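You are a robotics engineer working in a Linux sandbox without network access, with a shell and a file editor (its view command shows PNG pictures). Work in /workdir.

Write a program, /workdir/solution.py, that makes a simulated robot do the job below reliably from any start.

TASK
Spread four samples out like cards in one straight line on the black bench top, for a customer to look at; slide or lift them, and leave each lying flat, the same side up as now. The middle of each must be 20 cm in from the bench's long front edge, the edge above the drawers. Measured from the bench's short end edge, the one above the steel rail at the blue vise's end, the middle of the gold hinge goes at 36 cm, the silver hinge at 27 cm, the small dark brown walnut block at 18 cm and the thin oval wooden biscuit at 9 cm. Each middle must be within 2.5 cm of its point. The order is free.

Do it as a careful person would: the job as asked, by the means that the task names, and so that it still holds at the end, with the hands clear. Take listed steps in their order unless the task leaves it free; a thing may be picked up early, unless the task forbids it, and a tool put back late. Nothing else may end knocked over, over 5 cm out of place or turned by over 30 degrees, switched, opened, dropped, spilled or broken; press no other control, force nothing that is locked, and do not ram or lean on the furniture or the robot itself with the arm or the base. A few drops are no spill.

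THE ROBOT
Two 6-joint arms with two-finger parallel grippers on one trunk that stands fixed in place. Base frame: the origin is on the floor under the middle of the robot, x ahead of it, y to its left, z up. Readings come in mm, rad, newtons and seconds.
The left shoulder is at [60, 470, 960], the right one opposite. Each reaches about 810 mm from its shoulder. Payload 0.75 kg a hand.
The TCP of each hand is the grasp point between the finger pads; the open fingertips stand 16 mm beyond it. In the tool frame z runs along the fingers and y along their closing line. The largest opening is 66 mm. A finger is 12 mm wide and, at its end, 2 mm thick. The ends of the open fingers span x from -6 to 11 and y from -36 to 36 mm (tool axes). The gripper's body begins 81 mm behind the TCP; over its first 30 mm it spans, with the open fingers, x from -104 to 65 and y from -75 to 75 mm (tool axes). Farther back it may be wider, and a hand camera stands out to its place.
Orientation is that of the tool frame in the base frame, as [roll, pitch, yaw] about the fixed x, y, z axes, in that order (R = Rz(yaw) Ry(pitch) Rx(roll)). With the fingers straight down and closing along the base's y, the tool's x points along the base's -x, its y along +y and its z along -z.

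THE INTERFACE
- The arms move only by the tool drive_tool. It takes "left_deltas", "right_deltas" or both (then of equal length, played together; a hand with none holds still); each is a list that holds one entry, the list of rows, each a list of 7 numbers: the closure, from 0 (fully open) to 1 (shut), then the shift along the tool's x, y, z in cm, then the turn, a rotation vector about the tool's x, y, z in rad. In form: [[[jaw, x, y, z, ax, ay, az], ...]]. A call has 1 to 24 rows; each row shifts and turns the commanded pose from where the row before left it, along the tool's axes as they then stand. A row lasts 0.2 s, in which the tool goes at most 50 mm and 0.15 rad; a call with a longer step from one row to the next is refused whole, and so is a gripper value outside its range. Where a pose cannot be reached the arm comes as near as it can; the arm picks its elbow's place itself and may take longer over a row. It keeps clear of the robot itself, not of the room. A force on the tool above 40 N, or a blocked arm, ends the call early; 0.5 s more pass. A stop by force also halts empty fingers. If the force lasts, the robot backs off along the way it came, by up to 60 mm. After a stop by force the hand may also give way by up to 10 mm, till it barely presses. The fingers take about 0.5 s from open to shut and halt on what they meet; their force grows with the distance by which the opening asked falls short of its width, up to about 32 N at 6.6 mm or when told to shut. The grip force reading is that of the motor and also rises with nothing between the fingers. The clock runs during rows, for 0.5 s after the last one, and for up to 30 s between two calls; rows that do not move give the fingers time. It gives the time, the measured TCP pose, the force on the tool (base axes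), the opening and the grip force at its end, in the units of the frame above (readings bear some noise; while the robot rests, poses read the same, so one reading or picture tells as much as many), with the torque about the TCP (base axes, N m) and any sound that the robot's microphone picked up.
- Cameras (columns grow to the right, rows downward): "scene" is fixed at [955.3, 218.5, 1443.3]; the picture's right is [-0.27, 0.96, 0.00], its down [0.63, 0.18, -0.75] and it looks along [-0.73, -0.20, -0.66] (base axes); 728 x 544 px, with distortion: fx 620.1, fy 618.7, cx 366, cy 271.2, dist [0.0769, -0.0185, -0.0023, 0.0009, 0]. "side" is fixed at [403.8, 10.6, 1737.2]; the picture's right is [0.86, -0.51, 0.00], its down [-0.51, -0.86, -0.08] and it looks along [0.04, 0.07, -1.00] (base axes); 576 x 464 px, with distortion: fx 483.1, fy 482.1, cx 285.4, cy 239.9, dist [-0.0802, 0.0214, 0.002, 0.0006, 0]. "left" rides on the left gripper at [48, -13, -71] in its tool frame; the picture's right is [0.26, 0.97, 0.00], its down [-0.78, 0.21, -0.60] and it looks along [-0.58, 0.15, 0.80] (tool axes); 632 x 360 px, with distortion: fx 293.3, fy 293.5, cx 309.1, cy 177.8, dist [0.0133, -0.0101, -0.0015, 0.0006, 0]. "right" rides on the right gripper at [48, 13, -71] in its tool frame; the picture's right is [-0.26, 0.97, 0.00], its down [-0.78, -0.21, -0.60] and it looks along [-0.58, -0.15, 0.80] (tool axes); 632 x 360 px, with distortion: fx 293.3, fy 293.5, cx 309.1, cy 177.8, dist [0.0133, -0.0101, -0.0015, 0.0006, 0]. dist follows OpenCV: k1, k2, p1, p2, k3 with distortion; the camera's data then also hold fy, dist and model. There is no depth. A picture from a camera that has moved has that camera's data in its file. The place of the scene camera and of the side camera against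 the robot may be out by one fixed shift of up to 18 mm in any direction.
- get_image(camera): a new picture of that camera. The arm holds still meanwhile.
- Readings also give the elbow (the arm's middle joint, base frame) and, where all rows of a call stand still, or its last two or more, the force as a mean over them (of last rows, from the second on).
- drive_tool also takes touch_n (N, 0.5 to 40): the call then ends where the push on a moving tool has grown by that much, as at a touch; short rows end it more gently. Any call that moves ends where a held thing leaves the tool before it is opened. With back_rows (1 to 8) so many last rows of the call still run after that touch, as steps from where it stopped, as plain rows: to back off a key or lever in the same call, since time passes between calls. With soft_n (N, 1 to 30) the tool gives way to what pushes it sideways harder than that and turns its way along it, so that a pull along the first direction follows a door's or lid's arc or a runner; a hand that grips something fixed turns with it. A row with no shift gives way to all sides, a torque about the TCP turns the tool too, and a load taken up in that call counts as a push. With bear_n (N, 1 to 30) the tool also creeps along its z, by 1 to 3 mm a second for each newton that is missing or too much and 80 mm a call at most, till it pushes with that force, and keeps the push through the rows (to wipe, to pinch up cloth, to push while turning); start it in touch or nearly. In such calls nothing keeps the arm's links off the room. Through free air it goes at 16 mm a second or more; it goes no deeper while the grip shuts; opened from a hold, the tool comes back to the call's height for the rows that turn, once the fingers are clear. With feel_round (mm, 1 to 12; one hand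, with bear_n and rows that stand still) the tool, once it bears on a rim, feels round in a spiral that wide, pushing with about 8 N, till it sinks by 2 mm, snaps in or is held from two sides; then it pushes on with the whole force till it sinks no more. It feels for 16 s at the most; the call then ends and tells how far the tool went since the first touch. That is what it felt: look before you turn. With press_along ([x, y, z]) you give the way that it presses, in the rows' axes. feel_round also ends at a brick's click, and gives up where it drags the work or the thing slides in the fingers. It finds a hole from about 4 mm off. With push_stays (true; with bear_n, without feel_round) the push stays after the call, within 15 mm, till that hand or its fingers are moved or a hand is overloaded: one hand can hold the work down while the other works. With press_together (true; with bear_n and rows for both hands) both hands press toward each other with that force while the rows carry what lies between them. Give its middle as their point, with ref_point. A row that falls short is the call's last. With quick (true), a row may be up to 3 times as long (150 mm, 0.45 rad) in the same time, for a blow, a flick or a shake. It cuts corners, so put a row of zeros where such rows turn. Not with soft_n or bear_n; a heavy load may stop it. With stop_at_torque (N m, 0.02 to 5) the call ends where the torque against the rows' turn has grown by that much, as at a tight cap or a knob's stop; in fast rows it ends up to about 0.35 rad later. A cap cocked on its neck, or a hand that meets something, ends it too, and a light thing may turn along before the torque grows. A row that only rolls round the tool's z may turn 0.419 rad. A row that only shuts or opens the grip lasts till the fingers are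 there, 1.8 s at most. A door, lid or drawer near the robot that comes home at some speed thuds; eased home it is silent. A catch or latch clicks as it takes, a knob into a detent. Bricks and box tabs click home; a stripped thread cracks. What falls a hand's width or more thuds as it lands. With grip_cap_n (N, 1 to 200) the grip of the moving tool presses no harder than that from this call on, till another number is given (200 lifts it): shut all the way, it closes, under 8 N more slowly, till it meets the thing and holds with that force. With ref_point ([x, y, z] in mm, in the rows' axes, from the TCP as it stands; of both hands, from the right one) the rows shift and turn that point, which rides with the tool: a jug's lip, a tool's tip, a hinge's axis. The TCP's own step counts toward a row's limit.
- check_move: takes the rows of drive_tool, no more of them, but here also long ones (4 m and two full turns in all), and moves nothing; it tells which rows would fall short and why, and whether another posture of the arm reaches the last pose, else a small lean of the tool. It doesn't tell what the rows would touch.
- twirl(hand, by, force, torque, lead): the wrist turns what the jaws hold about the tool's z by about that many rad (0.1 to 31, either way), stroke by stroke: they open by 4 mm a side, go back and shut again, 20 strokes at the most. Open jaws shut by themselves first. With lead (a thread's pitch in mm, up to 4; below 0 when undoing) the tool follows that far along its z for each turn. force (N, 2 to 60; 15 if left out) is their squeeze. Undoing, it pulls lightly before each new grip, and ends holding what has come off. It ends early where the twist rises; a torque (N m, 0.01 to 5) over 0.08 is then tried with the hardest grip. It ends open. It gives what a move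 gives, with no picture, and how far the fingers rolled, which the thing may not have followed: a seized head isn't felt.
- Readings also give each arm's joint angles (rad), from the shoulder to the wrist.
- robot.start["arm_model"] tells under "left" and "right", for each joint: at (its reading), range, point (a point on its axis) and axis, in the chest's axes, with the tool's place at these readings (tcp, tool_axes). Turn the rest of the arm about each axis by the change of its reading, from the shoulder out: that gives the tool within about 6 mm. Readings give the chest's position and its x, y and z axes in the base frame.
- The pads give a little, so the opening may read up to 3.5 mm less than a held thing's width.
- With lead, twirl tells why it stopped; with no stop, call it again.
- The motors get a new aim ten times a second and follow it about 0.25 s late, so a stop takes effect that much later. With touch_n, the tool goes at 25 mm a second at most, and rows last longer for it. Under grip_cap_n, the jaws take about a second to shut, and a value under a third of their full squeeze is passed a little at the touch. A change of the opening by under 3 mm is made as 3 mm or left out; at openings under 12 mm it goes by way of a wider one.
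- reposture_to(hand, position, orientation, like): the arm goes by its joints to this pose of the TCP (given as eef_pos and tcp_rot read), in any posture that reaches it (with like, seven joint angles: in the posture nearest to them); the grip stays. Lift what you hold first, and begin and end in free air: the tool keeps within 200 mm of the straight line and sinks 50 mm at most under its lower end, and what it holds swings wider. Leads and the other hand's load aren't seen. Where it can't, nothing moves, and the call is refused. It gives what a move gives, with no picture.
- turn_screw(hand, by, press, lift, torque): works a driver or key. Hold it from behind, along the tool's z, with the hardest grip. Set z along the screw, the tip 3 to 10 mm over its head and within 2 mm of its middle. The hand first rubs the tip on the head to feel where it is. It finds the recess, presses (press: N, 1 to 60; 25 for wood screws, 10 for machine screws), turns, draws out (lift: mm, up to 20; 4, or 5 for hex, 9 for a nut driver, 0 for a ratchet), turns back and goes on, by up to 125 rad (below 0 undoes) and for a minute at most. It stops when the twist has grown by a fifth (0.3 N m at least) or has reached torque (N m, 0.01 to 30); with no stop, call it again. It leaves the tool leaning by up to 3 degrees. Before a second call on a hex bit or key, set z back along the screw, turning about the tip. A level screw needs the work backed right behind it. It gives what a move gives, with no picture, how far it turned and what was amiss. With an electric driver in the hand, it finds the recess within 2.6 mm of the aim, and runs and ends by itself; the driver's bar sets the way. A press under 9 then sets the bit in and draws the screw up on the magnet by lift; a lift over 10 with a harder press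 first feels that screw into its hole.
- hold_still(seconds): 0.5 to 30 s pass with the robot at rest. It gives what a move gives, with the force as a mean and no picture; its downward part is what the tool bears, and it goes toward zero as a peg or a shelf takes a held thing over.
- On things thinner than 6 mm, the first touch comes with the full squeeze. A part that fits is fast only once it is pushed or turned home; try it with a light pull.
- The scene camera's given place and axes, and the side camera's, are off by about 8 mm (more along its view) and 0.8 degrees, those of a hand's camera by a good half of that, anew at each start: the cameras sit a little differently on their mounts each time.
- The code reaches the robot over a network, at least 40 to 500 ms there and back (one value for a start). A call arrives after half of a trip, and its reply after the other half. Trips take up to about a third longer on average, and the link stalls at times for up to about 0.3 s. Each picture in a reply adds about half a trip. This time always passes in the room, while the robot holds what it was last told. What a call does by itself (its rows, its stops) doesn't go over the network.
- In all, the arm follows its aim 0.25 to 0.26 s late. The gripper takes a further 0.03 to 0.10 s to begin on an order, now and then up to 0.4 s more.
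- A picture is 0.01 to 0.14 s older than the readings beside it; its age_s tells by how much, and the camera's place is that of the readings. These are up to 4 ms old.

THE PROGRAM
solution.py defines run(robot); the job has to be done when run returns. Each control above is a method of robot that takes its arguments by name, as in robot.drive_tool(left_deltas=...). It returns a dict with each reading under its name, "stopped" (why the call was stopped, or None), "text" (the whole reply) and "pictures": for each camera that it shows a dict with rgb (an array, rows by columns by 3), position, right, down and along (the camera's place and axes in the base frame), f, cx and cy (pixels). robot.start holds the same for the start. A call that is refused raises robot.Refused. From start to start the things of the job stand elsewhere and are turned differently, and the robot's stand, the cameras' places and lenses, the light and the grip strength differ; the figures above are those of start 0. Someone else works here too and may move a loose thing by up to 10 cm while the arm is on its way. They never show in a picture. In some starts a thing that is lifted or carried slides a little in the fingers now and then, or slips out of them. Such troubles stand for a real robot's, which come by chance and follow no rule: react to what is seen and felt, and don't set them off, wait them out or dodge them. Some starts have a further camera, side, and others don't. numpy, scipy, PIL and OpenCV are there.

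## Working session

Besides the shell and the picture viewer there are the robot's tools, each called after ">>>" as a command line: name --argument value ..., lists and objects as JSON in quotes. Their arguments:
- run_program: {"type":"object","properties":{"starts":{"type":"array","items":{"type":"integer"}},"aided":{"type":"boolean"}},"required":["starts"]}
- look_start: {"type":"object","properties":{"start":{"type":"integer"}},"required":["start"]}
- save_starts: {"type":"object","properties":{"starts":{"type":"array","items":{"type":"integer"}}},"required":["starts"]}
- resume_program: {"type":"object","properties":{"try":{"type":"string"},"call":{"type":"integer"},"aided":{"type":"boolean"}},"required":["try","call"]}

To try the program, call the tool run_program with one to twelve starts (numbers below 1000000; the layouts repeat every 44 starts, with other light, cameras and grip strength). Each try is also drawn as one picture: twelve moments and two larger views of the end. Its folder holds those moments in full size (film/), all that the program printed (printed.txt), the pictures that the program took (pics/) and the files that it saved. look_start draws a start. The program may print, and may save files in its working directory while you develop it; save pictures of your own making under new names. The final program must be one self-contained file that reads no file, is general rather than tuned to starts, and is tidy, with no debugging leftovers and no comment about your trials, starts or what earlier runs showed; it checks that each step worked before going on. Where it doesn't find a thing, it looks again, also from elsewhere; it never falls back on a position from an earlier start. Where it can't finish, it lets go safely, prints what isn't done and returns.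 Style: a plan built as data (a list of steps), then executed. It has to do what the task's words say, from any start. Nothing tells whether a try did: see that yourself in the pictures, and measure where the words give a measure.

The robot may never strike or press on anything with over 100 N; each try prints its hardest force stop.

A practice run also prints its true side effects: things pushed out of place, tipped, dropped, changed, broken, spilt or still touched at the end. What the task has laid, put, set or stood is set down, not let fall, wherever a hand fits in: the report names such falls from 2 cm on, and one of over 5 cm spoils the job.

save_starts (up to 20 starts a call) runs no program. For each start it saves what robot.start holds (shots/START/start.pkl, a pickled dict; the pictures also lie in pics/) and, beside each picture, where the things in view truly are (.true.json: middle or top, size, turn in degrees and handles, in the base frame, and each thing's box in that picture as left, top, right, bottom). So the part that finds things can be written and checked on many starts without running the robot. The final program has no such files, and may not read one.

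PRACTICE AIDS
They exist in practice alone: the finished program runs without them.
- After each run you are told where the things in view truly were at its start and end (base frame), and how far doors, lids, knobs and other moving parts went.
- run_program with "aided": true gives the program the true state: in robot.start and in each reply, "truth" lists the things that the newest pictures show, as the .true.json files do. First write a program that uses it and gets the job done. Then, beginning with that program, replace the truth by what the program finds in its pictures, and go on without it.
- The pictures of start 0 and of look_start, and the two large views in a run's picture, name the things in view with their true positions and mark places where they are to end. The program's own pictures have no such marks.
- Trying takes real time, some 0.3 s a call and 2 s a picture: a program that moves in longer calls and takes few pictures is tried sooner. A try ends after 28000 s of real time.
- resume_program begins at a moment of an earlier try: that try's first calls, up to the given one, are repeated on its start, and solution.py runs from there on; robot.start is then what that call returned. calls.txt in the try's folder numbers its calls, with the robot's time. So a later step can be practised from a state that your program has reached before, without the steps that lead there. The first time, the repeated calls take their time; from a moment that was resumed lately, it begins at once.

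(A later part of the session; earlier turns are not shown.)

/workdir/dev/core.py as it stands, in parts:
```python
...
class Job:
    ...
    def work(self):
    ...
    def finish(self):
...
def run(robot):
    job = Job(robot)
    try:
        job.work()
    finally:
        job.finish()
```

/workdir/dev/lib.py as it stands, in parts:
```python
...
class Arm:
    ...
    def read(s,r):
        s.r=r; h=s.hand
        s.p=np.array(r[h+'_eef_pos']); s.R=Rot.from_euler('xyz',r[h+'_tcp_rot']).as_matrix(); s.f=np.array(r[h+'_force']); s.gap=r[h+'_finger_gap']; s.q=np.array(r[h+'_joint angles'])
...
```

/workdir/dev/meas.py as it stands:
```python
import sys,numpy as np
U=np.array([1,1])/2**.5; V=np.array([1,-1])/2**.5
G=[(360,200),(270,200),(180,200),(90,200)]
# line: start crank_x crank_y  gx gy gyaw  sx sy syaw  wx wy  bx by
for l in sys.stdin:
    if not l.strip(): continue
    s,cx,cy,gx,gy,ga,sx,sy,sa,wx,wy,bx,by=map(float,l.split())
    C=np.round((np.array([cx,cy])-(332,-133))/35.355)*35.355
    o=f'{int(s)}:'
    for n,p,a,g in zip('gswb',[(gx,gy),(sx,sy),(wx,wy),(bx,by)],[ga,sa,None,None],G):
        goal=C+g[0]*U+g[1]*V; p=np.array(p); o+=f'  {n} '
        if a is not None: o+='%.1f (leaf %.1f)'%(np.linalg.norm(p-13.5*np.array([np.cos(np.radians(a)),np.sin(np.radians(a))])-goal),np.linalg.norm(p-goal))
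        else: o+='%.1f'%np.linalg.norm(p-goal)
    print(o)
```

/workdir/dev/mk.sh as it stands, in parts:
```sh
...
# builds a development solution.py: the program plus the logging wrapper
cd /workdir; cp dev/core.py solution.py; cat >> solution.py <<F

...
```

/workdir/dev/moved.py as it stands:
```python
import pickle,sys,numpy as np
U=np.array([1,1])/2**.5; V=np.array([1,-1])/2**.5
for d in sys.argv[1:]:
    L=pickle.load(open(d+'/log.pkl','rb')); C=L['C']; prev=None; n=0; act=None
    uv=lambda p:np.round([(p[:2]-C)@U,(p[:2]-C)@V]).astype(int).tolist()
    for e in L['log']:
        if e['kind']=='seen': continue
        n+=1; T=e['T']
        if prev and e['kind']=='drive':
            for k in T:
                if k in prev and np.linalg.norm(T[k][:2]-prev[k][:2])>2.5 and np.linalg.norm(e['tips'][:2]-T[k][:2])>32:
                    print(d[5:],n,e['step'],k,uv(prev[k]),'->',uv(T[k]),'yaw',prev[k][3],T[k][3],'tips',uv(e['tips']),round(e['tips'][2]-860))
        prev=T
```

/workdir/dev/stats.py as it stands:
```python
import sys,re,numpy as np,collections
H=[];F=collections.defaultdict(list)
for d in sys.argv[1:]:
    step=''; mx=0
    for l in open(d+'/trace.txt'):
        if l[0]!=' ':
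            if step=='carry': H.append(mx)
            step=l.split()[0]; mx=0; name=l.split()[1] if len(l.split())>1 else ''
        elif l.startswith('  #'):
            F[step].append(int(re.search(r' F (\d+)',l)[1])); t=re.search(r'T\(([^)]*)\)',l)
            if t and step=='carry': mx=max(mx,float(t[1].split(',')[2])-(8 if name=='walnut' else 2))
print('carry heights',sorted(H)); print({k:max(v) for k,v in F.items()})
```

```bash
cd /workdir && grep -h FINAL runs/014*/trace.txt | cut -c1-125; python dev/moved.py runs/014*; python dev/stats.py runs/014*; awk '/view gold/{c++} c==1' runs/014_start79/trace.txt | head -30 | cut -c1-170
```

```text
FINAL g(3.1,-1.5) yaw -46 s(3.0,0.7) yaw 45 w(1.8,2.1) yaw -60 b(-1.5,3.6) yaw -46 [1, 1, 1, 1] calls 146 mounts [0.  1.5 2.5
FINAL g(7.1,3.3) yaw -45 s(3.0,2.6) yaw 45 w(2.5,0.5) yaw 40 b(-0.8,1.9) yaw -40 [1, 2, 1, 1] calls 174 mounts [-4.5  3.   5.
FINAL g(4.3,-1.3) yaw -46 s(-1.5,0.7) yaw 44 w(0.2,2.3) yaw -68 b(1.1,-0.5) yaw -30 [1, 2, 1, 1] calls 168 mounts [-1.5  2.  
FINAL g(4.0,-2.0) yaw -44 s(-2.0,4.0) yaw 46 w(-0.3,0.9) yaw -60 b(4.2,1.6) yaw -50 [1, 1, 1, 2] calls 175 mounts [-0.5 -1.5 
FINAL g(2.9,-2.0) yaw -45 s(-2.7,-1.2) yaw 45 w(-0.3,-0.5) yaw -60 b(-0.1,-1.2) yaw -159 [1, 1, 1, 2] calls 179 mounts [-1.  
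FINAL g(-4.2,3.3) yaw -45 s(-4.8,1.9) yaw 45 w(-5.9,1.9) yaw -45 b(-1.5,2.6) yaw -44 [2, 1, 1, 1] calls 147 mounts [  2.5  -2
FINAL g(0.9,-4.3) yaw -45 s(0.4,-3.0) yaw 44 w(-5.7,-2.1) yaw -45 b(1.5,5.7) yaw -43 [1, 1, 1, 1] calls 129 mounts [ 3.5  2.5
FINAL g(-2.5,-0.3) yaw -56 s(-3.6,-2.1) yaw 47 w(0.9,-2.6) yaw -68 b(-5.2,1.6) yaw -160 [1, 1, 1, 1] calls 165 mounts [1.  7.
014_start79 21 hover gold hinge [337, 101] -> [325, 159] yaw -45.0 -54.0 tips [335, 78] 19
carry heights [10.0, 11.0, 12.0, 13.0, 14.0, 14.0, 15.0, 16.0, 16.0, 18.0, 19.0, 20.0, 25.0, 26.0, 26.0]
{'survey': 24, 'view': 23, 'hover': 32, 'touch_down': 31, 'drag': 30, 'withdraw': 35, 'grip': 16, 'carry': 32, 'set_down': 30, 'SETBACK': 15}
view gold hinge left slide [-12.  12.] hd -33 ln 41 turn 0 path [[360.0, 200.0]]
  #15 t28 l d(26,189,-68) tip(313.3,-25.7,99.1) hd -37.5 ln 43.4 lvl 1.9 F 6 gap 66.1 gf 0.1
confirm gold hinge
 SEEN[leriscsi] g(336,102,45)e(-1,1) b(46,68,-45)e(-1,0) s(222,76,-45)e(-1,2) w(112,186,45)e(0,-0)
hover gold hinge
  #20 t32 l d(39,71,-53) tip(322.7,50.6,33.8) hd -33.1 ln 43.4 lvl 0.5 F 14 gap 0.0 gf 24.4 | T(337.2,101.2,3,-45)
  #21 t34 l d(13,34,-15) tip(331.5,85.0,18.8) hd -33.6 ln 43.0 lvl -0.1 F 15 gap 0.0 gf 24.5 | T(325.2,159.3,4,-54)
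reconfirm gold hinge
 SEEN[leriscsi] b(46,68,-45)e(-1,0) s(222,74,-45)e(-1,-0) w(112,186,45)e(0,-0) g(320,182,35)e(-1,1)
SETBACK reconfirm the gold hinge does not lie as expected (82 mm off)
  #26 t38 l d(0,1,28) tip(329.5,88.6,22.1) hd -33.3 ln 42.8 lvl -0.2 F 9 gap 0.0 gf 24.2 | T(321.2,180.6,3,-55)
  #27 t39 l d(0,1,26) tip(330.8,93.2,48.3) hd -33.6 ln 45.2 lvl -0.4 F 10 gap 0.0 gf 24.4 | T(321.2,180.6,3,-55)
  #28 t40 l d(-29,-134,45) tip(302.3,-38.2,107.5) hd -33.3 ln 45.0 lvl -0.2 F 15 gap 66.1 gf 0.0 | T(321.2,180.6,3,-55)
 SEEN[leriscsi] b(46,68,-45)e(-1,0) s(222,76,-45)e(-1,2) g(320,182,35)e(-1,1) w(112,186,45)e(0,-0)
```

```bash
cd /workdir && python - <<'E'
s=open('dev/core.py').read()
a='''    try:
        job.work()
    finally:
        job.finish()
'''
b='''    try:
        job.work()
    except Exception as error:
        print(f"cannot go on: {error!r}")
    job.finish()
'''
assert s.count(a)==1; open('dev/core.py','w').write(s.replace(a,b))
E
cp dev/core.py solution.py; sed -n 1,50p solution.py; sed -n '/^Move = \|^# touch:/,/^def plan_steps/p' solution.py; sed -n '/    # The whole/,$p' solution.py; grep -n -i "open(\|pickle\|debug\|truth\|/workdir" solution.py
```

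```text
"""Lays four samples out in one straight line on the black bench top.

Arms and cameras are a few degrees off their readings, so every picture is first fitted to a
map of the pale specks on the bench top. That gives one frame for the bench's edges, the samples
and the hands. The hinges are slid under a fingertip; the wooden samples are pinched and carried
just clear of the top. The plan is a list of steps, made anew whenever one of them goes amiss.

Lengths are in mm and angles in rad. A pose is (x, y, heading of the sample's long side).
"""
import itertools
from collections import Counter, namedtuple
from functools import lru_cache

import cv2
import numpy as np
from scipy.optimize import least_squares
from scipy.spatial import cKDTree
from scipy.spatial.transform import Rotation

# ---------------------------------------------------------------------------------- the job

# goal: from the end edge and from the front edge. slack: the miss that is not worth another move.
# contrast: how much lighter and how much warmer than the black top it stands out.
# warmth: the tint at which it is ruled out, and that at which it fits.
Sample = namedtuple("Sample", "goal slack size form contrast warmth")
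SAMPLES = {
    "gold hinge": Sample((360, 200), 5, (76, 61, 2), "hinge", (1, 1), (0.08, 0.2)),
    "silver hinge": Sample((270, 200), 5, (76, 61, 2), "hinge", (1, 0), (0.2, 0.09)),
    "walnut block": Sample((180, 200), 9, (75, 30, 16), "block", (0.3, 1), (0.03, 0.14)),
    "biscuit": Sample((90, 200), 9, (60, 22, 4), "oval", (1, 1), (0, 0.08)),
}
STEPS = {
    "slide": ["view", "confirm", "hover", "reconfirm", "touch_down", "drag", "withdraw", "check"],
    "pinch": ["view", "confirm", "hover", "reconfirm", "touch_down", "grip", "carry", "set_down",
              "withdraw", "check"],
}
ALLOWED_MISS = 25
MOST_MOVES = 7
MOST_PLANS = 30

BENCH_Z = 860.0
EDGE_MARGIN = 1.3  # in a picture, the black begins this far inside the edges
WORK_AREA = (540, 290)  # of the top, from its corner; vise and stock stand farther back
KEEP_IN_FRONT_OF = 255  # the gripper's body stays this near to the front edge

# -------------------------------------------------------------------------------- the robot

HANDS = ("left", "right")
SHOULDER = {"left": np.array([60.0, 470.0, 960.0]), "right": np.array([60.0, -470.0, 960.0])}
WRIST = np.array([0.0, 0.0, -200.0])  # in the tool frame
# touch: from the sample's middle to the fingertips. path: where the middle is to go.
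Move = namedtuple("Move", "name hand means touch heading lean turn path")
LEAF = 17.0  # from a hinge's knuckle to the middle of a leaf
FINGER_ROOM = 12.0  # on either side of a sample that is to be pinched
VIEW_HEIGHT = 90.0
BODY_CORNERS = np.vstack([box((-30, 20), (-75, 75), (-81,)), box((-104,), (-30, 30), (-81,))])


def over(value, limit, scale):
    """A cost that begins at the limit and reaches 1 a scale beyond it."""
    return (np.maximum(0, value - limit) / scale) ** 2


def holds(name, pose, goal):
    """Ways to take a sample along: the means, the touch, and a cost that grows the less sure it is."""
    if SAMPLES[name].form == "oval":
        return [("pinch", np.zeros(2), 0)]
    if SAMPLES[name].form == "block":
        return [("pinch", np.zeros(2), 0), ("slide", np.zeros(2), 15)]
    along, across = way(pose[2]), way(pose[2] + np.pi / 2)
    return [("slide", LEAF * leaf + aside * along, abs(aside) / 2 + 5 * (leaf @ (goal - pose[:2]) > 0))
            for leaf in (across, -across) for aside in (0, 22, -22)]


def touch_height(move):
    return 0 if move.means == "pinch" else SAMPLES[move.name].size[2]


def last_pose(move, pose):
    """The pose in which the move leaves a sample that had this one."""
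    return np.r_[move.path[-1], move.heading + move.turn if move.means == "pinch" else pose[2]]


def viewpoint(xy, heading, lean):
    """The place of the fingertips from which the hand's camera sees that point whole."""
    back = VIEW_HEIGHT * np.tan(np.asarray(lean)[..., None] + np.radians(13))
    return raised(xy - back * way(heading), VIEW_HEIGHT)


def strain(hand, tips, axes, bench):
    """The cost of a hand's pose: a stretched arm, or a gripper near the things at the back."""
    reach = np.linalg.norm(tips + axes @ (WRIST - TIP) - SHOULDER[hand], axis=-1)
    body = tips[..., None, :] + (BODY_CORNERS - TIP) @ np.swapaxes(axes, -1, -2)
    depth = bench.measures(body[..., :2])[..., 1].max(-1)
    cost = over(reach, EASY_REACH, 18) + over(reach, HARD_REACH, 3) + over(depth, KEEP_IN_FRONT_OF, 6)
    return np.where(reach > FULL_REACH, np.inf, cost)


def best_stance(name, hand, means, touch, pose, goal, others, bench):
    """Cost, heading, lean and turn of the best stance of the hand for that hold."""
    sample, start, end = SAMPLES[name], pose[:2] + touch, goal + touch
    outward = np.arctan2(*((start + end) / 2 - SHOULDER[hand][:2])[::-1])
    leans = np.radians(np.arange(23, 42, 3))  # beyond these the fingertips lose their hold
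    if means == "pinch":
        headings = pose[2] + np.radians(np.add.outer([0, 180], [-16, -8, 0, 8, 16]).ravel())
        heading, lean, turn = box(headings, leans, np.radians(np.arange(-105, 106, 7.5))).T
        fingers = (30, sample.size[1] + 2 * FINGER_ROOM + 10)
        cost = over(np.abs(wrapped(heading - pose[2], np.pi)), 0, 0.12) + np.abs(turn) / 0.5
        cost += over(np.abs(wrapped(heading + turn - bench.heading, np.pi / 2)), 0.05, 0.25)
        last_heading = heading + turn
    else:
        heading, lean, turn = box(outward + np.radians([-15, 0, 15]), leans, [0]).T
        fingers, cost, last_heading = (30, 10), 0, 0 * heading + pose[2]
    cost += over(lean, np.radians(33), 0.08)
    cost += over(-clearance(np.c_[np.tile(goal, (len(heading), 1)), last_heading], sample.size, others), -10, 3)
    for xy, facing in ((start, heading), (end, heading + turn)):
        axes = tool_axes(facing, lean)
        cost += strain(hand, raised(xy), axes, bench)
        cost += 0.3 * strain(hand, viewpoint(xy, facing, lean), axes, bench)
        wrist_turn = np.abs(wrapped(facing - outward))
        cost += over(wrist_turn, 0.3, 1) + over(wrist_turn, 2, 0.05)
        cost += over(-clearance(np.c_[xy - 5 * way(facing), facing], fingers, others), -3, 2)
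    k = cost.argmin()
    return cost[k], heading[k], lean[k], turn[k]


def best_route(name, pose, goal, turn, others, bench):
    """Cost and corners of the best path, straight or with one bend, that keeps off the other samples."""
    bends = np.vstack([(pose[:2] + goal) / 2, bench.point(box(range(30, 470, 15), range(45, 216, 15)))])
    share = np.linspace(0, 1, 20)[:, None]
    paths = np.concatenate([pose[:2] + share * (bends[:, None] - pose[:2]),
                            bends[:, None] + share * (goal - bends[:, None])], 1)
    strides = np.linalg.norm(np.diff(paths, axis=1), axis=2)
    headings = pose[2] + turn * strides.cumsum(1) / (strides.sum(1, keepdims=True) + 1e-6)
    room = clearance(np.dstack([paths[:, 1:], headings]), SAMPLES[name].size, others)
    cost = (strides * (1 + over(-room, -18, 4) + over(-room, 0, 0.3))).sum(1) / 100
    cost[1:] += 0.3
    k = cost.argmin()
    return cost[k], [goal] if k == 0 else [bends[k], goal]


def best_move(name, goal, poses, bench, failures):
    """The cost of the cheapest move of a sample to that point, and the move."""
    pose, others = poses[name], {other: poses[other] for other in poses if other != name}
    options = []
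    for hand, (means, touch, risk) in itertools.product(HANDS, holds(name, pose, goal)):
        cost, *stance = best_stance(name, hand, means, touch, pose, goal, others, bench)
        cost += risk + 8 * failures[name, hand, means]
        options.append((cost, Move(name, hand, means, touch, *stance, path=[goal])))
    cost, move = min(options, key=lambda option: option[0])
    detour, path = best_route(name, pose, goal, move.turn, others, bench)
    return cost + detour, move._replace(path=path)


def plan_moves(names, poses, bench, failures):
    """The moves within reach in their cheapest order or, if every order is blocked, one that makes room."""
    goals = {name: bench.point(sample.goal) for name, sample in SAMPLES.items()}
    names = [name for name in names if np.isfinite(best_move(name, goals[name], poses, bench, failures)[0])]

    @lru_cache(None)
    def outcome(order):
        if not order:
            return 0, [], poses
        total, moves, before = outcome(order[:-1])
        cost, move = best_move(order[-1], goals[order[-1]], before, bench, failures)
        return total + cost, moves + [move], {**before, move.name: last_pose(move, before[move.name])}

    total, moves, _ = min(map(outcome, itertools.permutations(names)), key=lambda result: result[0])
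    if total < 150:
        return moves
    options = [(total, moves)]
    for name in names:
        if any(clearance(np.r_[goals[other], poses[other][2]], SAMPLES[other].size, {name: poses[name]}) < 5
               for other in names if other != name):
            for spot in bench.point(box(range(70, 400, 55), [90])):
                cost, move = best_move(name, spot, poses, bench, failures)
                options.append((100 + cost, [move]))
    return min(options, key=lambda option: option[0])[1]


def plan_steps(moves):
    # The whole

    def let_go(self):
        """Sets down whatever a hand may hold and stands off. Tells whether a hand was down."""
        low = [arm for arm in self.arms.values() if arm.tips[2] < BENCH_Z + VIEW_HEIGHT / 2]
        for arm in low:
            if arm.closure == 1 and arm.opening > 8:
                arm.move(rests=16, bear=PRESS)
                arm.move(opening=arm.opening + 2 * FINGER_ROOM, rests=3)
            fingers = arm.axes[:, 2]
            self.stand_off(arm, arm.tips[:2], np.arctan2(fingers[1], fingers[0]), np.arccos(-fingers[2]))
        return bool(low)

    def perform(self, steps):
        for step, move in steps:
            try:
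                getattr(self, step)(move)
            except Setback:
                arrived = step == "check" and move.name in self.poses and self.miss(move.name) < ALLOWED_MISS
                if not arrived and step not in ("confirm", "reconfirm"):
                    self.failures[move.name, move.hand, move.means] += 1
                raise

    def work(self):
        surveyed = False
        for _ in range(MOST_PLANS):
            try:
                if self.let_go():
                    self.look(self.poses)
                names = self.misplaced()
                if not surveyed and (not names or len(self.poses) < len(SAMPLES)):
                    self.survey()
                    surveyed = True
                    continue
                steps = plan_steps(plan_moves(names, self.poses, self.bench, self.failures))
                if not steps:
                    break
                surveyed = False
                self.perform(steps)
            except Setback as setback:
                print(f"{setback}; planning anew")

    def finish(self):
        for _ in range(3):
            try:
                self.let_go()
                self.rest(HANDS)
                break
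            except Setback as setback:
                print(setback)
        for name in SAMPLES:
            if name not in self.poses:
                print(f"NOT DONE: the {name} was not found")
            else:
                verdict = "done" if self.miss(name) < ALLOWED_MISS else "NOT DONE"
                print(f"{verdict}: the {name} lies {self.miss(name):.0f} mm from its point")


def run(robot):
    job = Job(robot)
    try:
        job.work()
    except Exception as error:
        print(f"cannot go on: {error!r}")
    job.finish()
```

>>> run_program --starts '[228,230,231,240,241,242,244,245,246,247,248,251]'

```text
start 228: the program ran to its end; ended at 170 s after 142 calls; force stops 0; side effects: none; picture: runs/015_start228/film.png
truly, at the start (base frame, mm): hinge middle [573.0, 188.0, 863.0], turned -45.0 degrees; side bench front strip top [831.0, 442.0, 860.0], turned -45.0 degrees; hinge middle [491.0, 113.0, 863.0], turned 45.0 degrees; walnut block middle [431.0, -9.0, 868.0], turned -45.0 degrees; joining biscuit middle [343.0, 8.0, 862.0], turned -45.0 degrees; vise crank middle [579.0, -98.0, 955.0], turned to 3960.0 degrees (shut 0.0, open 6750.0); vise jaw middle [638.0, -158.0, 972.0], slid to 44.0 (shut 0.0, open 75.0); pine block middle [693.0, 42.0, 892.0], turned -42.0 degrees; shop rag middle [483.0, -299.0, 685.0], its own corners [[379.0, -207.0, 616.0], [564.0, -401.0, 616.0], [581.0, -378.0, 618.0], [395.0, -202.0, 619.0]], 13% lying open
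truly, at the end (base frame, mm): hinge middle [654.0, 141.0, 863.0], turned -45.0 degrees; side bench front strip top [831.0, 442.0, 860.0], turned -45.0 degrees; hinge middle [589.0, 93.0, 863.0], turned 45.0 degrees; walnut block middle [519.0, 24.0, 868.0], turned -60.0 degrees; joining biscuit middle [456.0, -42.0, 862.0], turned -45.0 degrees; vise crank middle [579.0, -98.0, 955.0], turned to 3960.0 degrees (shut 0.0, open 6750.0); vise jaw middle [638.0, -158.0, 972.0], slid to 44.0 (shut 0.0, open 75.0)
truly, parts that move: vise crank turns from 0 (shut) to 6750 (open) degrees: 3960 at the start, 3960 to 3960 on the way, 3960 at the end; vise jaw slides from 0 (shut) to 75 (open) mm: 44 at the start, 44 to 44 on the way, 44 at the end; right top drawer slides from 0 (shut) to 420 (open) mm: 0 at the start, 0 to 0 on the way, 0 at the end
done: the gold hinge lies 4 mm from its point
done: the silver hinge lies 2 mm from its point
done: the walnut block lies 4 mm from its point
done: the biscuit lies 4 mm from its point

start 230: the program ran to its end; ended at 193 s after 179 calls; force stops 0; side effects: none; picture: runs/015_start230/film.png
truly, at the start (base frame, mm): hinge middle [621.0, 186.0, 863.0], turned -45.0 degrees; side bench front strip top [866.0, 477.0, 860.0], turned -45.0 degrees; hinge middle [533.0, 106.0, 863.0], turned 45.0 degrees; walnut block middle [463.0, 138.0, 868.0], turned -45.0 degrees; joining biscuit middle [425.0, 19.0, 862.0], turned -45.0 degrees; vise crank middle [614.0, -63.0, 955.0], turned to 3960.0 degrees (shut 0.0, open 6750.0); vise jaw middle [674.0, -122.0, 972.0], slid to 44.0 (shut 0.0, open 75.0)
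truly, at the end (base frame, mm): hinge middle [689.0, 170.0, 863.0], turned -45.0 degrees; side bench front strip top [866.0, 477.0, 860.0], turned -45.0 degrees; hinge middle [627.0, 121.0, 863.0], turned 12.0 degrees; walnut block middle [553.0, 56.0, 868.0], turned -128.0 degrees; joining biscuit middle [492.0, -7.0, 862.0], turned -48.0 degrees; vise crank middle [614.0, -63.0, 955.0], turned to 3960.0 degrees (shut 0.0, open 6750.0)
truly, parts that move: vise crank turns from 0 (shut) to 6750 (open) degrees: 3960 at the start, 3960 to 3960 on the way, 3960 at the end; vise jaw slides from 0 (shut) to 75 (open) mm: 44 at the start, 44 to 44 on the way, 44 at the end; right top drawer slides from 0 (shut) to 420 (open) mm: 0 at the start, 0 to 0 on the way, 0 at the end; right middle drawer slides from 0 (shut) to 420 (open) mm: 0 at the start, 0 to 0 on the way, 0 at the end
the silver hinge does not lie as expected (49 mm off); planning anew
done: the gold hinge lies 4 mm from its point
done: the silver hinge lies 3 mm from its point
done: the walnut block lies 2 mm from its point
done: the biscuit lies 3 mm from its point

start 231: the program ran to its end; ended at 235 s after 163 calls; force stops 0; side effects: none; picture: runs/015_start231/film.png
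truly, at the start (base frame, mm): hinge middle [585.0, 150.0, 863.0], turned -45.0 degrees; side bench front strip top [831.0, 442.0, 860.0], turned -45.0 degrees; hinge middle [495.0, 182.0, 863.0], turned 45.0 degrees; walnut block middle [402.0, 108.0, 868.0], turned -45.0 degrees; joining biscuit middle [371.0, -52.0, 862.0], turned -45.0 degrees; vise crank middle [579.0, -98.0, 955.0], turned to 3960.0 degrees (shut 0.0, open 6750.0); vise jaw middle [638.0, -158.0, 972.0], slid to 44.0 (shut 0.0, open 75.0)
truly, at the end (base frame, mm): hinge middle [650.0, 138.0, 863.0], turned -46.0 degrees; side bench front strip top [831.0, 442.0, 860.0], turned -45.0 degrees; hinge middle [593.0, 97.0, 863.0], turned 45.0 degrees; walnut block middle [523.0, 27.0, 868.0], turned 39.0 degrees; joining biscuit middle [452.0, -44.0, 862.0], turned -43.0 degrees; vise crank middle [579.0, -98.0, 955.0], turned to 3960.0 degrees (shut 0.0, open 6750.0); vise jaw middle [638.0, -158.0, 972.0], slid to 44.0 (shut 0.0, open 75.0)
truly, parts that move: vise crank turns from 0 (shut) to 6750 (open) degrees: 3960 at the start, 3960 to 3960 on the way, 3960 at the end; vise jaw slides from 0 (shut) to 75 (open) mm: 44 at the start, 44 to 44 on the way, 44 at the end; right top drawer slides from 0 (shut) to 420 (open) mm: 0 at the start, 0 to 0 on the way, 0 at the end
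the walnut block does not lie as expected (94 mm off); planning anew
the walnut block does not lie as expected (8 mm off); planning anew
done: the gold hinge lies 4 mm from its point
done: the silver hinge lies 2 mm from its point
done: the walnut block lies 8 mm from its point
done: the biscuit lies 3 mm from its point

start 240: the program ran to its end; ended at 198 s after 165 calls; force stops 0; side effects: none; picture: runs/015_start240/film.png
truly, at the start (base frame, mm): hinge middle [623.0, 227.0, 863.0], turned -45.0 degrees; side bench front strip top [866.0, 477.0, 860.0], turned -45.0 degrees; hinge middle [537.0, 211.0, 863.0], turned 45.0 degrees; walnut block middle [482.0, 100.0, 868.0], turned -45.0 degrees; joining biscuit middle [363.0, 9.0, 862.0], turned -45.0 degrees; vise crank middle [614.0, -63.0, 955.0], turned to 3960.0 degrees (shut 0.0, open 6750.0); vise jaw middle [674.0, -122.0, 972.0], slid to 44.0 (shut 0.0, open 75.0); pine block middle [728.0, 78.0, 892.0], turned -42.0 degrees
truly, at the end (base frame, mm): hinge middle [689.0, 177.0, 863.0], turned -45.0 degrees; side bench front strip top [866.0, 477.0, 860.0], turned -45.0 degrees; hinge middle [630.0, 121.0, 863.0], turned 13.0 degrees; walnut block middle [557.0, 53.0, 868.0], turned -129.0 degrees; joining biscuit middle [489.0, -10.0, 862.0], turned -46.0 degrees; vise crank middle [614.0, -63.0, 955.0], turned to 3960.0 degrees (shut 0.0, open 6750.0)
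truly, parts that move: vise crank turns from 0 (shut) to 6750 (open) degrees: 3960 at the start, 3960 to 3960 on the way, 3960 at the end; vise jaw slides from 0 (shut) to 75 (open) mm: 44 at the start, 44 to 44 on the way, 44 at the end; right top drawer slides from 0 (shut) to 420 (open) mm: 0 at the start, 0 to 0 on the way, 0 at the end; right middle drawer slides from 0 (shut) to 420 (open) mm: 0 at the start, 0 to 0 on the way, 0 at the end
the silver hinge does not lie as expected (56 mm off); planning anew
done: the gold hinge lies 2 mm from its point
done: the silver hinge lies 3 mm from its point
done: the walnut block lies 4 mm from its point
done: the biscuit lies 2 mm from its point

start 241: the program ran to its end; ended at 194 s after 164 calls; force stops 0; side effects: none; picture: runs/015_start241/film.png
truly, at the start (base frame, mm): hinge middle [546.0, 171.0, 863.0], turned -45.0 degrees; side bench front strip top [795.0, 407.0, 860.0], turned -45.0 degrees; hinge middle [467.0, 106.0, 863.0], turned 45.0 degrees; walnut block middle [330.0, -9.0, 868.0], turned -45.0 degrees; joining biscuit middle [323.0, -88.0, 862.0], turned -45.0 degrees; vise crank middle [544.0, -134.0, 955.0], turned to 3960.0 degrees (shut 0.0, open 6750.0); vise jaw middle [603.0, -193.0, 972.0], slid to 44.0 (shut 0.0, open 75.0); pine block middle [658.0, 7.0, 892.0], turned -42.0 degrees; shop rag middle [447.0, -334.0, 685.0], its own corners [[343.0, -242.0, 616.0], [528.0, -436.0, 616.0], [546.0, -414.0, 618.0], [360.0, -238.0, 619.0]], 13% lying open
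truly, at the end (base frame, mm): hinge middle [619.0, 104.0, 863.0], turned -44.0 degrees; side bench front strip top [795.0, 407.0, 860.0], turned -45.0 degrees; hinge middle [552.0, 59.0, 863.0], turned 46.0 degrees; walnut block middle [481.0, -10.0, 868.0], turned -67.0 degrees; joining biscuit middle [416.0, -76.0, 862.0], turned -45.0 degrees; vise crank middle [544.0, -134.0, 955.0], turned to 3960.0 degrees (shut 0.0, open 6750.0); vise jaw middle [603.0, -193.0, 972.0], slid to 44.0 (shut 0.0, open 75.0)
truly, parts that move: vise crank turns from 0 (shut) to 6750 (open) degrees: 3960 at the start, 3960 to 3960 on the way, 3960 at the end; vise jaw slides from 0 (shut) to 75 (open) mm: 44 at the start, 44 to 44 on the way, 44 at the end; right top drawer slides from 0 (shut) to 420 (open) mm: 0 at the start, 0 to 0 on the way, 0 at the end; right middle drawer slides from 0 (shut) to 420 (open) mm: 0 at the start, 0 to 0 on the way, 0 at the end
done: the gold hinge lies 2 mm from its point
done: the silver hinge lies 0 mm from its point
done: the walnut block lies 4 mm from its point
done: the biscuit lies 3 mm from its point

start 242: the program ran to its end; ended at 184 s after 140 calls; force stops 0; side effects: none; picture: runs/015_start242/film.png
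truly, at the start (base frame, mm): hinge middle [591.0, 197.0, 863.0], turned -45.0 degrees; side bench front strip top [831.0, 442.0, 860.0], turned -45.0 degrees; hinge middle [483.0, 140.0, 863.0], turned 45.0 degrees; walnut block middle [395.0, 89.0, 868.0], turned -45.0 degrees; joining biscuit middle [349.0, -47.0, 862.0], turned -45.0 degrees; vise crank middle [579.0, -98.0, 955.0], turned to 3960.0 degrees (shut 0.0, open 6750.0); vise jaw middle [638.0, -158.0, 972.0], slid to 44.0 (shut 0.0, open 75.0); pine block middle [693.0, 42.0, 892.0], turned -42.0 degrees
truly, at the end (base frame, mm): hinge middle [646.0, 138.0, 863.0], turned -45.0 degrees; side bench front strip top [831.0, 442.0, 860.0], turned -45.0 degrees; hinge middle [587.0, 92.0, 863.0], turned 45.0 degrees; walnut block middle [514.0, 19.0, 868.0], turned 39.0 degrees; joining biscuit middle [457.0, -42.0, 862.0], turned -44.0 degrees; vise crank middle [579.0, -98.0, 955.0], turned to 3960.0 degrees (shut 0.0, open 6750.0); vise jaw middle [638.0, -158.0, 972.0], slid to 44.0 (shut 0.0, open 75.0)
truly, parts that move: vise crank turns from 0 (shut) to 6750 (open) degrees: 3960 at the start, 3960 to 3960 on the way, 3960 at the end; vise jaw slides from 0 (shut) to 75 (open) mm: 44 at the start, 44 to 44 on the way, 44 at the end; right top drawer slides from 0 (shut) to 420 (open) mm: 0 at the start, 0 to 0 on the way, 0 at the end; right middle drawer slides from 0 (shut) to 420 (open) mm: 0 at the start, 0 to 0 on the way, 0 at the end
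done: the gold hinge lies 3 mm from its point
done: the silver hinge lies 2 mm from its point
done: the walnut block lies 2 mm from its point
done: the biscuit lies 7 mm from its point

start 244: the program ran to its end; ended at 218 s after 162 calls; force stops 0; side effects: none; picture: runs/015_start244/film.png
truly, at the start (base frame, mm): hinge middle [532.0, 192.0, 863.0], turned -45.0 degrees; side bench front strip top [795.0, 407.0, 860.0], turned -45.0 degrees; hinge middle [447.0, 141.0, 863.0], turned 45.0 degrees; walnut block middle [343.0, 100.0, 868.0], turned -45.0 degrees; joining biscuit middle [276.0, -37.0, 862.0], turned -45.0 degrees; vise crank middle [544.0, -133.0, 955.0], turned to 3960.0 degrees (shut 0.0, open 6750.0); vise jaw middle [603.0, -193.0, 972.0], slid to 44.0 (shut 0.0, open 75.0); pine block middle [658.0, 7.0, 892.0], turned -42.0 degrees; shop rag middle [447.0, -334.0, 685.0], its own corners [[343.0, -242.0, 616.0], [529.0, -436.0, 616.0], [546.0, -414.0, 618.0], [360.0, -237.0, 619.0]], 13% lying open; glue tray middle [742.0, -77.0, 866.0], turned -45.0 degrees
truly, at the end (base frame, mm): hinge middle [618.0, 105.0, 863.0], turned -49.0 degrees; side bench front strip top [795.0, 407.0, 860.0], turned -45.0 degrees; hinge middle [550.0, 60.0, 863.0], turned 45.0 degrees; walnut block middle [479.0, -10.0, 868.0], turned -69.0 degrees; joining biscuit middle [414.0, -78.0, 862.0], turned -46.0 degrees; vise crank middle [544.0, -133.0, 955.0], turned to 3960.0 degrees (shut 0.0, open 6750.0); vise jaw middle [603.0, -193.0, 972.0], slid to 44.0 (shut 0.0, open 75.0)
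truly, parts that move: vise crank turns from 0 (shut) to 6750 (open) degrees: 3960 at the start, 3960 to 3960 on the way, 3960 at the end; vise jaw slides from 0 (shut) to 75 (open) mm: 44 at the start, 44 to 44 on the way, 44 at the end; right top drawer slides from 0 (shut) to 420 (open) mm: 0 at the start, 0 to 0 on the way, 0 at the end
the gold hinge does not lie as expected (70 mm off); planning anew
done: the gold hinge lies 4 mm from its point
done: the silver hinge lies 3 mm from its point
done: the walnut block lies 3 mm from its point
done: the biscuit lies 2 mm from its point

start 245: the program ran to its end; ended at 222 s after 143 calls; force stops 0; side effects: none; picture: runs/015_start245/film.png
truly, at the start (base frame, mm): hinge middle [558.0, 171.0, 863.0], turned -45.0 degrees; side bench front strip top [795.0, 407.0, 860.0], turned -45.0 degrees; hinge middle [445.0, 117.0, 863.0], turned 45.0 degrees; walnut block middle [355.0, -13.0, 868.0], turned -45.0 degrees; joining biscuit middle [310.0, -57.0, 862.0], turned -45.0 degrees; vise crank middle [544.0, -134.0, 955.0], turned to 3960.0 degrees (shut 0.0, open 6750.0); vise jaw middle [603.0, -193.0, 972.0], slid to 44.0 (shut 0.0, open 75.0); pine block middle [658.0, 7.0, 892.0], turned -42.0 degrees; shop rag middle [447.0, -334.0, 685.0], its own corners [[343.0, -242.0, 616.0], [528.0, -436.0, 616.0], [546.0, -414.0, 618.0], [360.0, -238.0, 619.0]], 13% lying open; glue tray middle [742.0, -78.0, 866.0], turned -45.0 degrees
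truly, at the end (base frame, mm): hinge middle [619.0, 107.0, 863.0], turned -45.0 degrees; side bench front strip top [795.0, 407.0, 860.0], turned -45.0 degrees; hinge middle [550.0, 56.0, 863.0], turned 45.0 degrees; walnut block middle [479.0, -16.0, 868.0], turned -68.0 degrees; joining biscuit middle [419.0, -82.0, 862.0], turned -45.0 degrees; vise crank middle [544.0, -134.0, 955.0], turned to 3960.0 degrees (shut 0.0, open 6750.0); vise jaw middle [603.0, -193.0, 972.0], slid to 44.0 (shut 0.0, open 75.0)
truly, parts that move: vise crank turns from 0 (shut) to 6750 (open) degrees: 3960 at the start, 3960 to 3960 on the way, 3960 at the end; vise jaw slides from 0 (shut) to 75 (open) mm: 44 at the start, 44 to 44 on the way, 44 at the end; right top drawer slides from 0 (shut) to 420 (open) mm: 0 at the start, 0 to 0 on the way, 0 at the end; right middle drawer slides from 0 (shut) to 420 (open) mm: 0 at the start, 0 to 0 on the way, 0 at the end
done: the gold hinge lies 4 mm from its point
done: the silver hinge lies 4 mm from its point
done: the walnut block lies 3 mm from its point
done: the biscuit lies 4 mm from its point

start 246: the program ran to its end; ended at 165 s after 143 calls; force stops 0; side effects: none; picture: runs/015_start246/film.png
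truly, at the start (base frame, mm): hinge middle [561.0, 173.0, 863.0], turned -45.0 degrees; side bench front strip top [795.0, 407.0, 860.0], turned -45.0 degrees; hinge middle [446.0, 56.0, 863.0], turned 45.0 degrees; walnut block middle [348.0, 59.0, 868.0], turned -45.0 degrees; joining biscuit middle [288.0, -16.0, 862.0], turned -45.0 degrees; vise crank middle [544.0, -134.0, 955.0], turned to 3960.0 degrees (shut 0.0, open 6750.0); vise jaw middle [603.0, -193.0, 972.0], slid to 44.0 (shut 0.0, open 75.0)
truly, at the end (base frame, mm): hinge middle [620.0, 107.0, 863.0], turned -46.0 degrees; side bench front strip top [795.0, 407.0, 860.0], turned -45.0 degrees; hinge middle [551.0, 57.0, 863.0], turned 45.0 degrees; walnut block middle [480.0, -12.0, 868.0], turned -68.0 degrees; joining biscuit middle [416.0, -83.0, 862.0], turned -39.0 degrees; vise crank middle [544.0, -134.0, 955.0], turned to 3960.0 degrees (shut 0.0, open 6750.0); vise jaw middle [603.0, -193.0, 972.0], slid to 44.0 (shut 0.0, open 75.0)
truly, parts that move: vise crank turns from 0 (shut) to 6750 (open) degrees: 3960 at the start, 3960 to 3960 on the way, 3960 at the end; vise jaw slides from 0 (shut) to 75 (open) mm: 44 at the start, 44 to 44 on the way, 44 at the end; right top drawer slides from 0 (shut) to 420 (open) mm: 0 at the start, 0 to 0 on the way, 0 at the end; right middle drawer slides from 0 (shut) to 420 (open) mm: 0 at the start, 0 to 0 on the way, 0 at the end
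done: the gold hinge lies 3 mm from its point
done: the silver hinge lies 4 mm from its point
done: the walnut block lies 4 mm from its point
done: the biscuit lies 4 mm from its point

start 247: the program ran to its end; ended at 222 s after 205 calls; force stops 0; side effects: none; picture: runs/015_start247/film.png
truly, at the start (base frame, mm): hinge middle [591.0, 217.0, 863.0], turned -45.0 degrees; side bench front strip top [831.0, 442.0, 860.0], turned -45.0 degrees; hinge middle [470.0, 107.0, 863.0], turned 45.0 degrees; walnut block middle [379.0, 71.0, 868.0], turned -45.0 degrees; joining biscuit middle [366.0, -64.0, 862.0], turned -45.0 degrees; vise crank middle [579.0, -98.0, 955.0], turned to 3960.0 degrees (shut 0.0, open 6750.0); vise jaw middle [638.0, -157.0, 972.0], slid to 44.0 (shut 0.0, open 75.0); pine block middle [693.0, 43.0, 892.0], turned -42.0 degrees; shop rag middle [483.0, -299.0, 685.0], its own corners [[379.0, -207.0, 616.0], [564.0, -400.0, 616.0], [581.0, -378.0, 618.0], [396.0, -202.0, 619.0]], 13% lying open
truly, at the end (base frame, mm): hinge middle [656.0, 143.0, 863.0], turned -46.0 degrees; side bench front strip top [831.0, 442.0, 860.0], turned -45.0 degrees; hinge middle [588.0, 90.0, 863.0], turned 44.0 degrees; walnut block middle [521.0, 25.0, 868.0], turned 39.0 degrees; joining biscuit middle [451.0, -45.0, 862.0], turned -46.0 degrees; vise crank middle [579.0, -98.0, 955.0], turned to 3960.0 degrees (shut 0.0, open 6750.0); vise jaw middle [638.0, -157.0, 972.0], slid to 44.0 (shut 0.0, open 75.0)
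truly, parts that move: vise crank turns from 0 (shut) to 6750 (open) degrees: 3960 at the start, 3960 to 3960 on the way, 3960 at the end; vise jaw slides from 0 (shut) to 75 (open) mm: 44 at the start, 44 to 44 on the way, 44 at the end; right top drawer slides from 0 (shut) to 420 (open) mm: 0 at the start, 0 to 0 on the way, 0 at the end; right middle drawer slides from 0 (shut) to 420 (open) mm: 0 at the start, 0 to 0 on the way, 0 at the end
the gold hinge does not lie as expected (66 mm off); planning anew
done: the gold hinge lies 4 mm from its point
done: the silver hinge lies 4 mm from its point
done: the walnut block lies 6 mm from its point
done: the biscuit lies 3 mm from its point

start 248: the program ran to its end; ended at 179 s after 142 calls; force stops 0; side effects: none; picture: runs/015_start248/film.png
truly, at the start (base frame, mm): hinge middle [609.0, 238.0, 863.0], turned -45.0 degrees; side bench front strip top [866.0, 477.0, 860.0], turned -45.0 degrees; hinge middle [511.0, 208.0, 863.0], turned 45.0 degrees; walnut block middle [443.0, 149.0, 868.0], turned -45.0 degrees; joining biscuit middle [413.0, 61.0, 862.0], turned -45.0 degrees; vise crank middle [614.0, -63.0, 955.0], turned to 3960.0 degrees (shut 0.0, open 6750.0); vise jaw middle [674.0, -122.0, 972.0], slid to 44.0 (shut 0.0, open 75.0); pine block middle [728.0, 78.0, 892.0], turned -42.0 degrees; shop rag middle [518.0, -263.0, 685.0], its own corners [[414.0, -171.0, 616.0], [599.0, -365.0, 616.0], [616.0, -343.0, 618.0], [431.0, -167.0, 619.0]], 13% lying open
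truly, at the end (base frame, mm): hinge middle [686.0, 176.0, 863.0], turned -46.0 degrees; side bench front strip top [866.0, 477.0, 860.0], turned -45.0 degrees; hinge middle [624.0, 131.0, 863.0], turned 45.0 degrees; walnut block middle [556.0, 57.0, 868.0], turned -127.0 degrees; joining biscuit middle [491.0, -8.0, 862.0], turned -44.0 degrees; vise crank middle [614.0, -63.0, 955.0], turned to 3960.0 degrees (shut 0.0, open 6750.0)
truly, parts that move: vise crank turns from 0 (shut) to 6750 (open) degrees: 3960 at the start, 3960 to 3960 on the way, 3960 at the end; vise jaw slides from 0 (shut) to 75 (open) mm: 44 at the start, 44 to 44 on the way, 44 at the end; right top drawer slides from 0 (shut) to 420 (open) mm: 0 at the start, 0 to 0 on the way, 0 at the end; right middle drawer slides from 0 (shut) to 420 (open) mm: 0 at the start, 0 to 0 on the way, 0 at the end
done: the gold hinge lies 2 mm from its point
done: the silver hinge lies 0 mm from its point
done: the walnut block lies 4 mm from its point
done: the biscuit lies 3 mm from its point

start 251: the program ran to its end; ended at 171 s after 141 calls; force stops 0; side effects: none; picture: runs/015_start251/film.png
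truly, at the start (base frame, mm): hinge middle [583.0, 87.0, 863.0], turned -46.0 degrees; side bench front strip top [831.0, 371.0, 860.0], turned -45.0 degrees; hinge middle [490.0, 102.0, 863.0], turned 44.0 degrees; walnut block middle [435.0, -22.0, 868.0], turned -45.0 degrees; joining biscuit middle [335.0, -82.0, 862.0], turned -45.0 degrees; vise crank middle [579.0, -169.0, 955.0], turned to 3960.0 degrees (shut 0.0, open 6750.0); vise jaw middle [638.0, -228.0, 972.0], slid to 44.0 (shut 0.0, open 75.0)
truly, at the end (base frame, mm): hinge middle [654.0, 68.0, 863.0], turned -46.0 degrees; side bench front strip top [831.0, 371.0, 860.0], turned -45.0 degrees; hinge middle [590.0, 21.0, 863.0], turned 44.0 degrees; walnut block middle [517.0, -51.0, 868.0], turned -67.0 degrees; joining biscuit middle [456.0, -113.0, 862.0], turned -28.0 degrees; vise crank middle [579.0, -169.0, 955.0], turned to 3960.0 degrees (shut 0.0, open 6750.0); vise jaw middle [638.0, -228.0, 972.0], slid to 44.0 (shut 0.0, open 75.0)
truly, parts that move: vise crank turns from 0 (shut) to 6750 (open) degrees: 3960 at the start, 3960 to 3960 on the way, 3960 at the end; vise jaw slides from 0 (shut) to 75 (open) mm: 44 at the start, 44 to 44 on the way, 44 at the end; right top drawer slides from 0 (shut) to 420 (open) mm: 0 at the start, 0 to 0 on the way, 0 at the end; right middle drawer slides from 0 (shut) to 420 (open) mm: 0 at the start, 0 to 0 on the way, 0 at the end
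done: the gold hinge lies 0 mm from its point
done: the silver hinge lies 2 mm from its point
done: the walnut block lies 0 mm from its point
done: the biscuit lies 2 mm from its point
```

```bash
cd /workdir && python dev/meas.py <<'E'
228 579 -98 654 141 -45 589 93 45 519 24 456 -42
230 614 -63 689 170 -45 627 121 12 553 56 492 -7
231 579 -98 650 138 -46 593 97 45 523 27 452 -44
240 614 -63 689 177 -45 630 121 13 557 53 489 -10
241 544 -134 619 104 -44 552 59 46 481 -10 416 -76
242 579 -98 646 138 -45 587 92 45 514 19 457 -42
244 544 -133 618 105 -49 550 60 45 479 -10 414 -78
245 544 -134 619 107 -45 550 56 45 479 -16 419 -82
246 544 -134 620 107 -46 551 57 45 480 -12 416 -83
247 579 -98 656 143 -46 588 90 44 521 25 451 -45
248 614 -63 686 176 -46 624 131 45 556 57 491 -8
251 579 -169 654 68 -46 590 21 44 517 -51 456 -113
E
python - <<'E'
import cv2,glob,numpy as np
ims=[]
for d in sorted(glob.glob('/workdir/runs/015_*')):
    im=cv2.imread(sorted(glob.glob(d+'/film/*.png'))[-1]); h,w=im.shape[:2]
    im=cv2.resize(im[int(h*.42):,int(w*.25):],(420,243)); cv2.putText(im,d[-3:],(5,20),0,0.7,(0,255,255),2); ims.append(im)
cv2.imwrite('/workdir/dev/ends015.png',np.vstack([np.hstack(ims[i:i+3]) for i in range(0,12,3)]))
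E
```

```text
228:  g 2.3 (leaf 12.9)  s 1.4 (leaf 12.3)  w 4.0  b 3.5
230:  g 4.3 (leaf 17.2)  s 2.4 (leaf 11.8)  w 1.6  b 4.1
231:  g 2.9 (leaf 12.4)  s 4.5 (leaf 17.9)  w 8.9  b 1.7
240:  g 2.8 (leaf 12.3)  s 2.8 (leaf 14.8)  w 6.5  b 3.1
241:  g 1.2 (leaf 14.2)  s 1.9 (leaf 12.1)  w 4.1  b 2.1
242:  g 7.1 (leaf 10.8)  s 3.4 (leaf 10.1)  w 3.1  b 4.5
244:  g 2.3 (leaf 12.8)  s 4.1 (leaf 11.9)  w 4.5  b 3.2
245:  g 3.7 (leaf 12.5)  s 5.0 (leaf 8.5)  w 2.6  b 4.6
246:  g 4.4 (leaf 13.4)  s 3.6 (leaf 9.9)  w 2.3  b 5.4
247:  g 5.3 (leaf 13.7)  s 4.5 (leaf 9.7)  w 6.1  b 3.0
248:  g 2.9 (leaf 10.6)  s 1.4 (leaf 13.9)  w 4.5  b 3.2
251:  g 1.2 (leaf 14.4)  s 2.6 (leaf 12.3)  w 1.7  b 3.5
```

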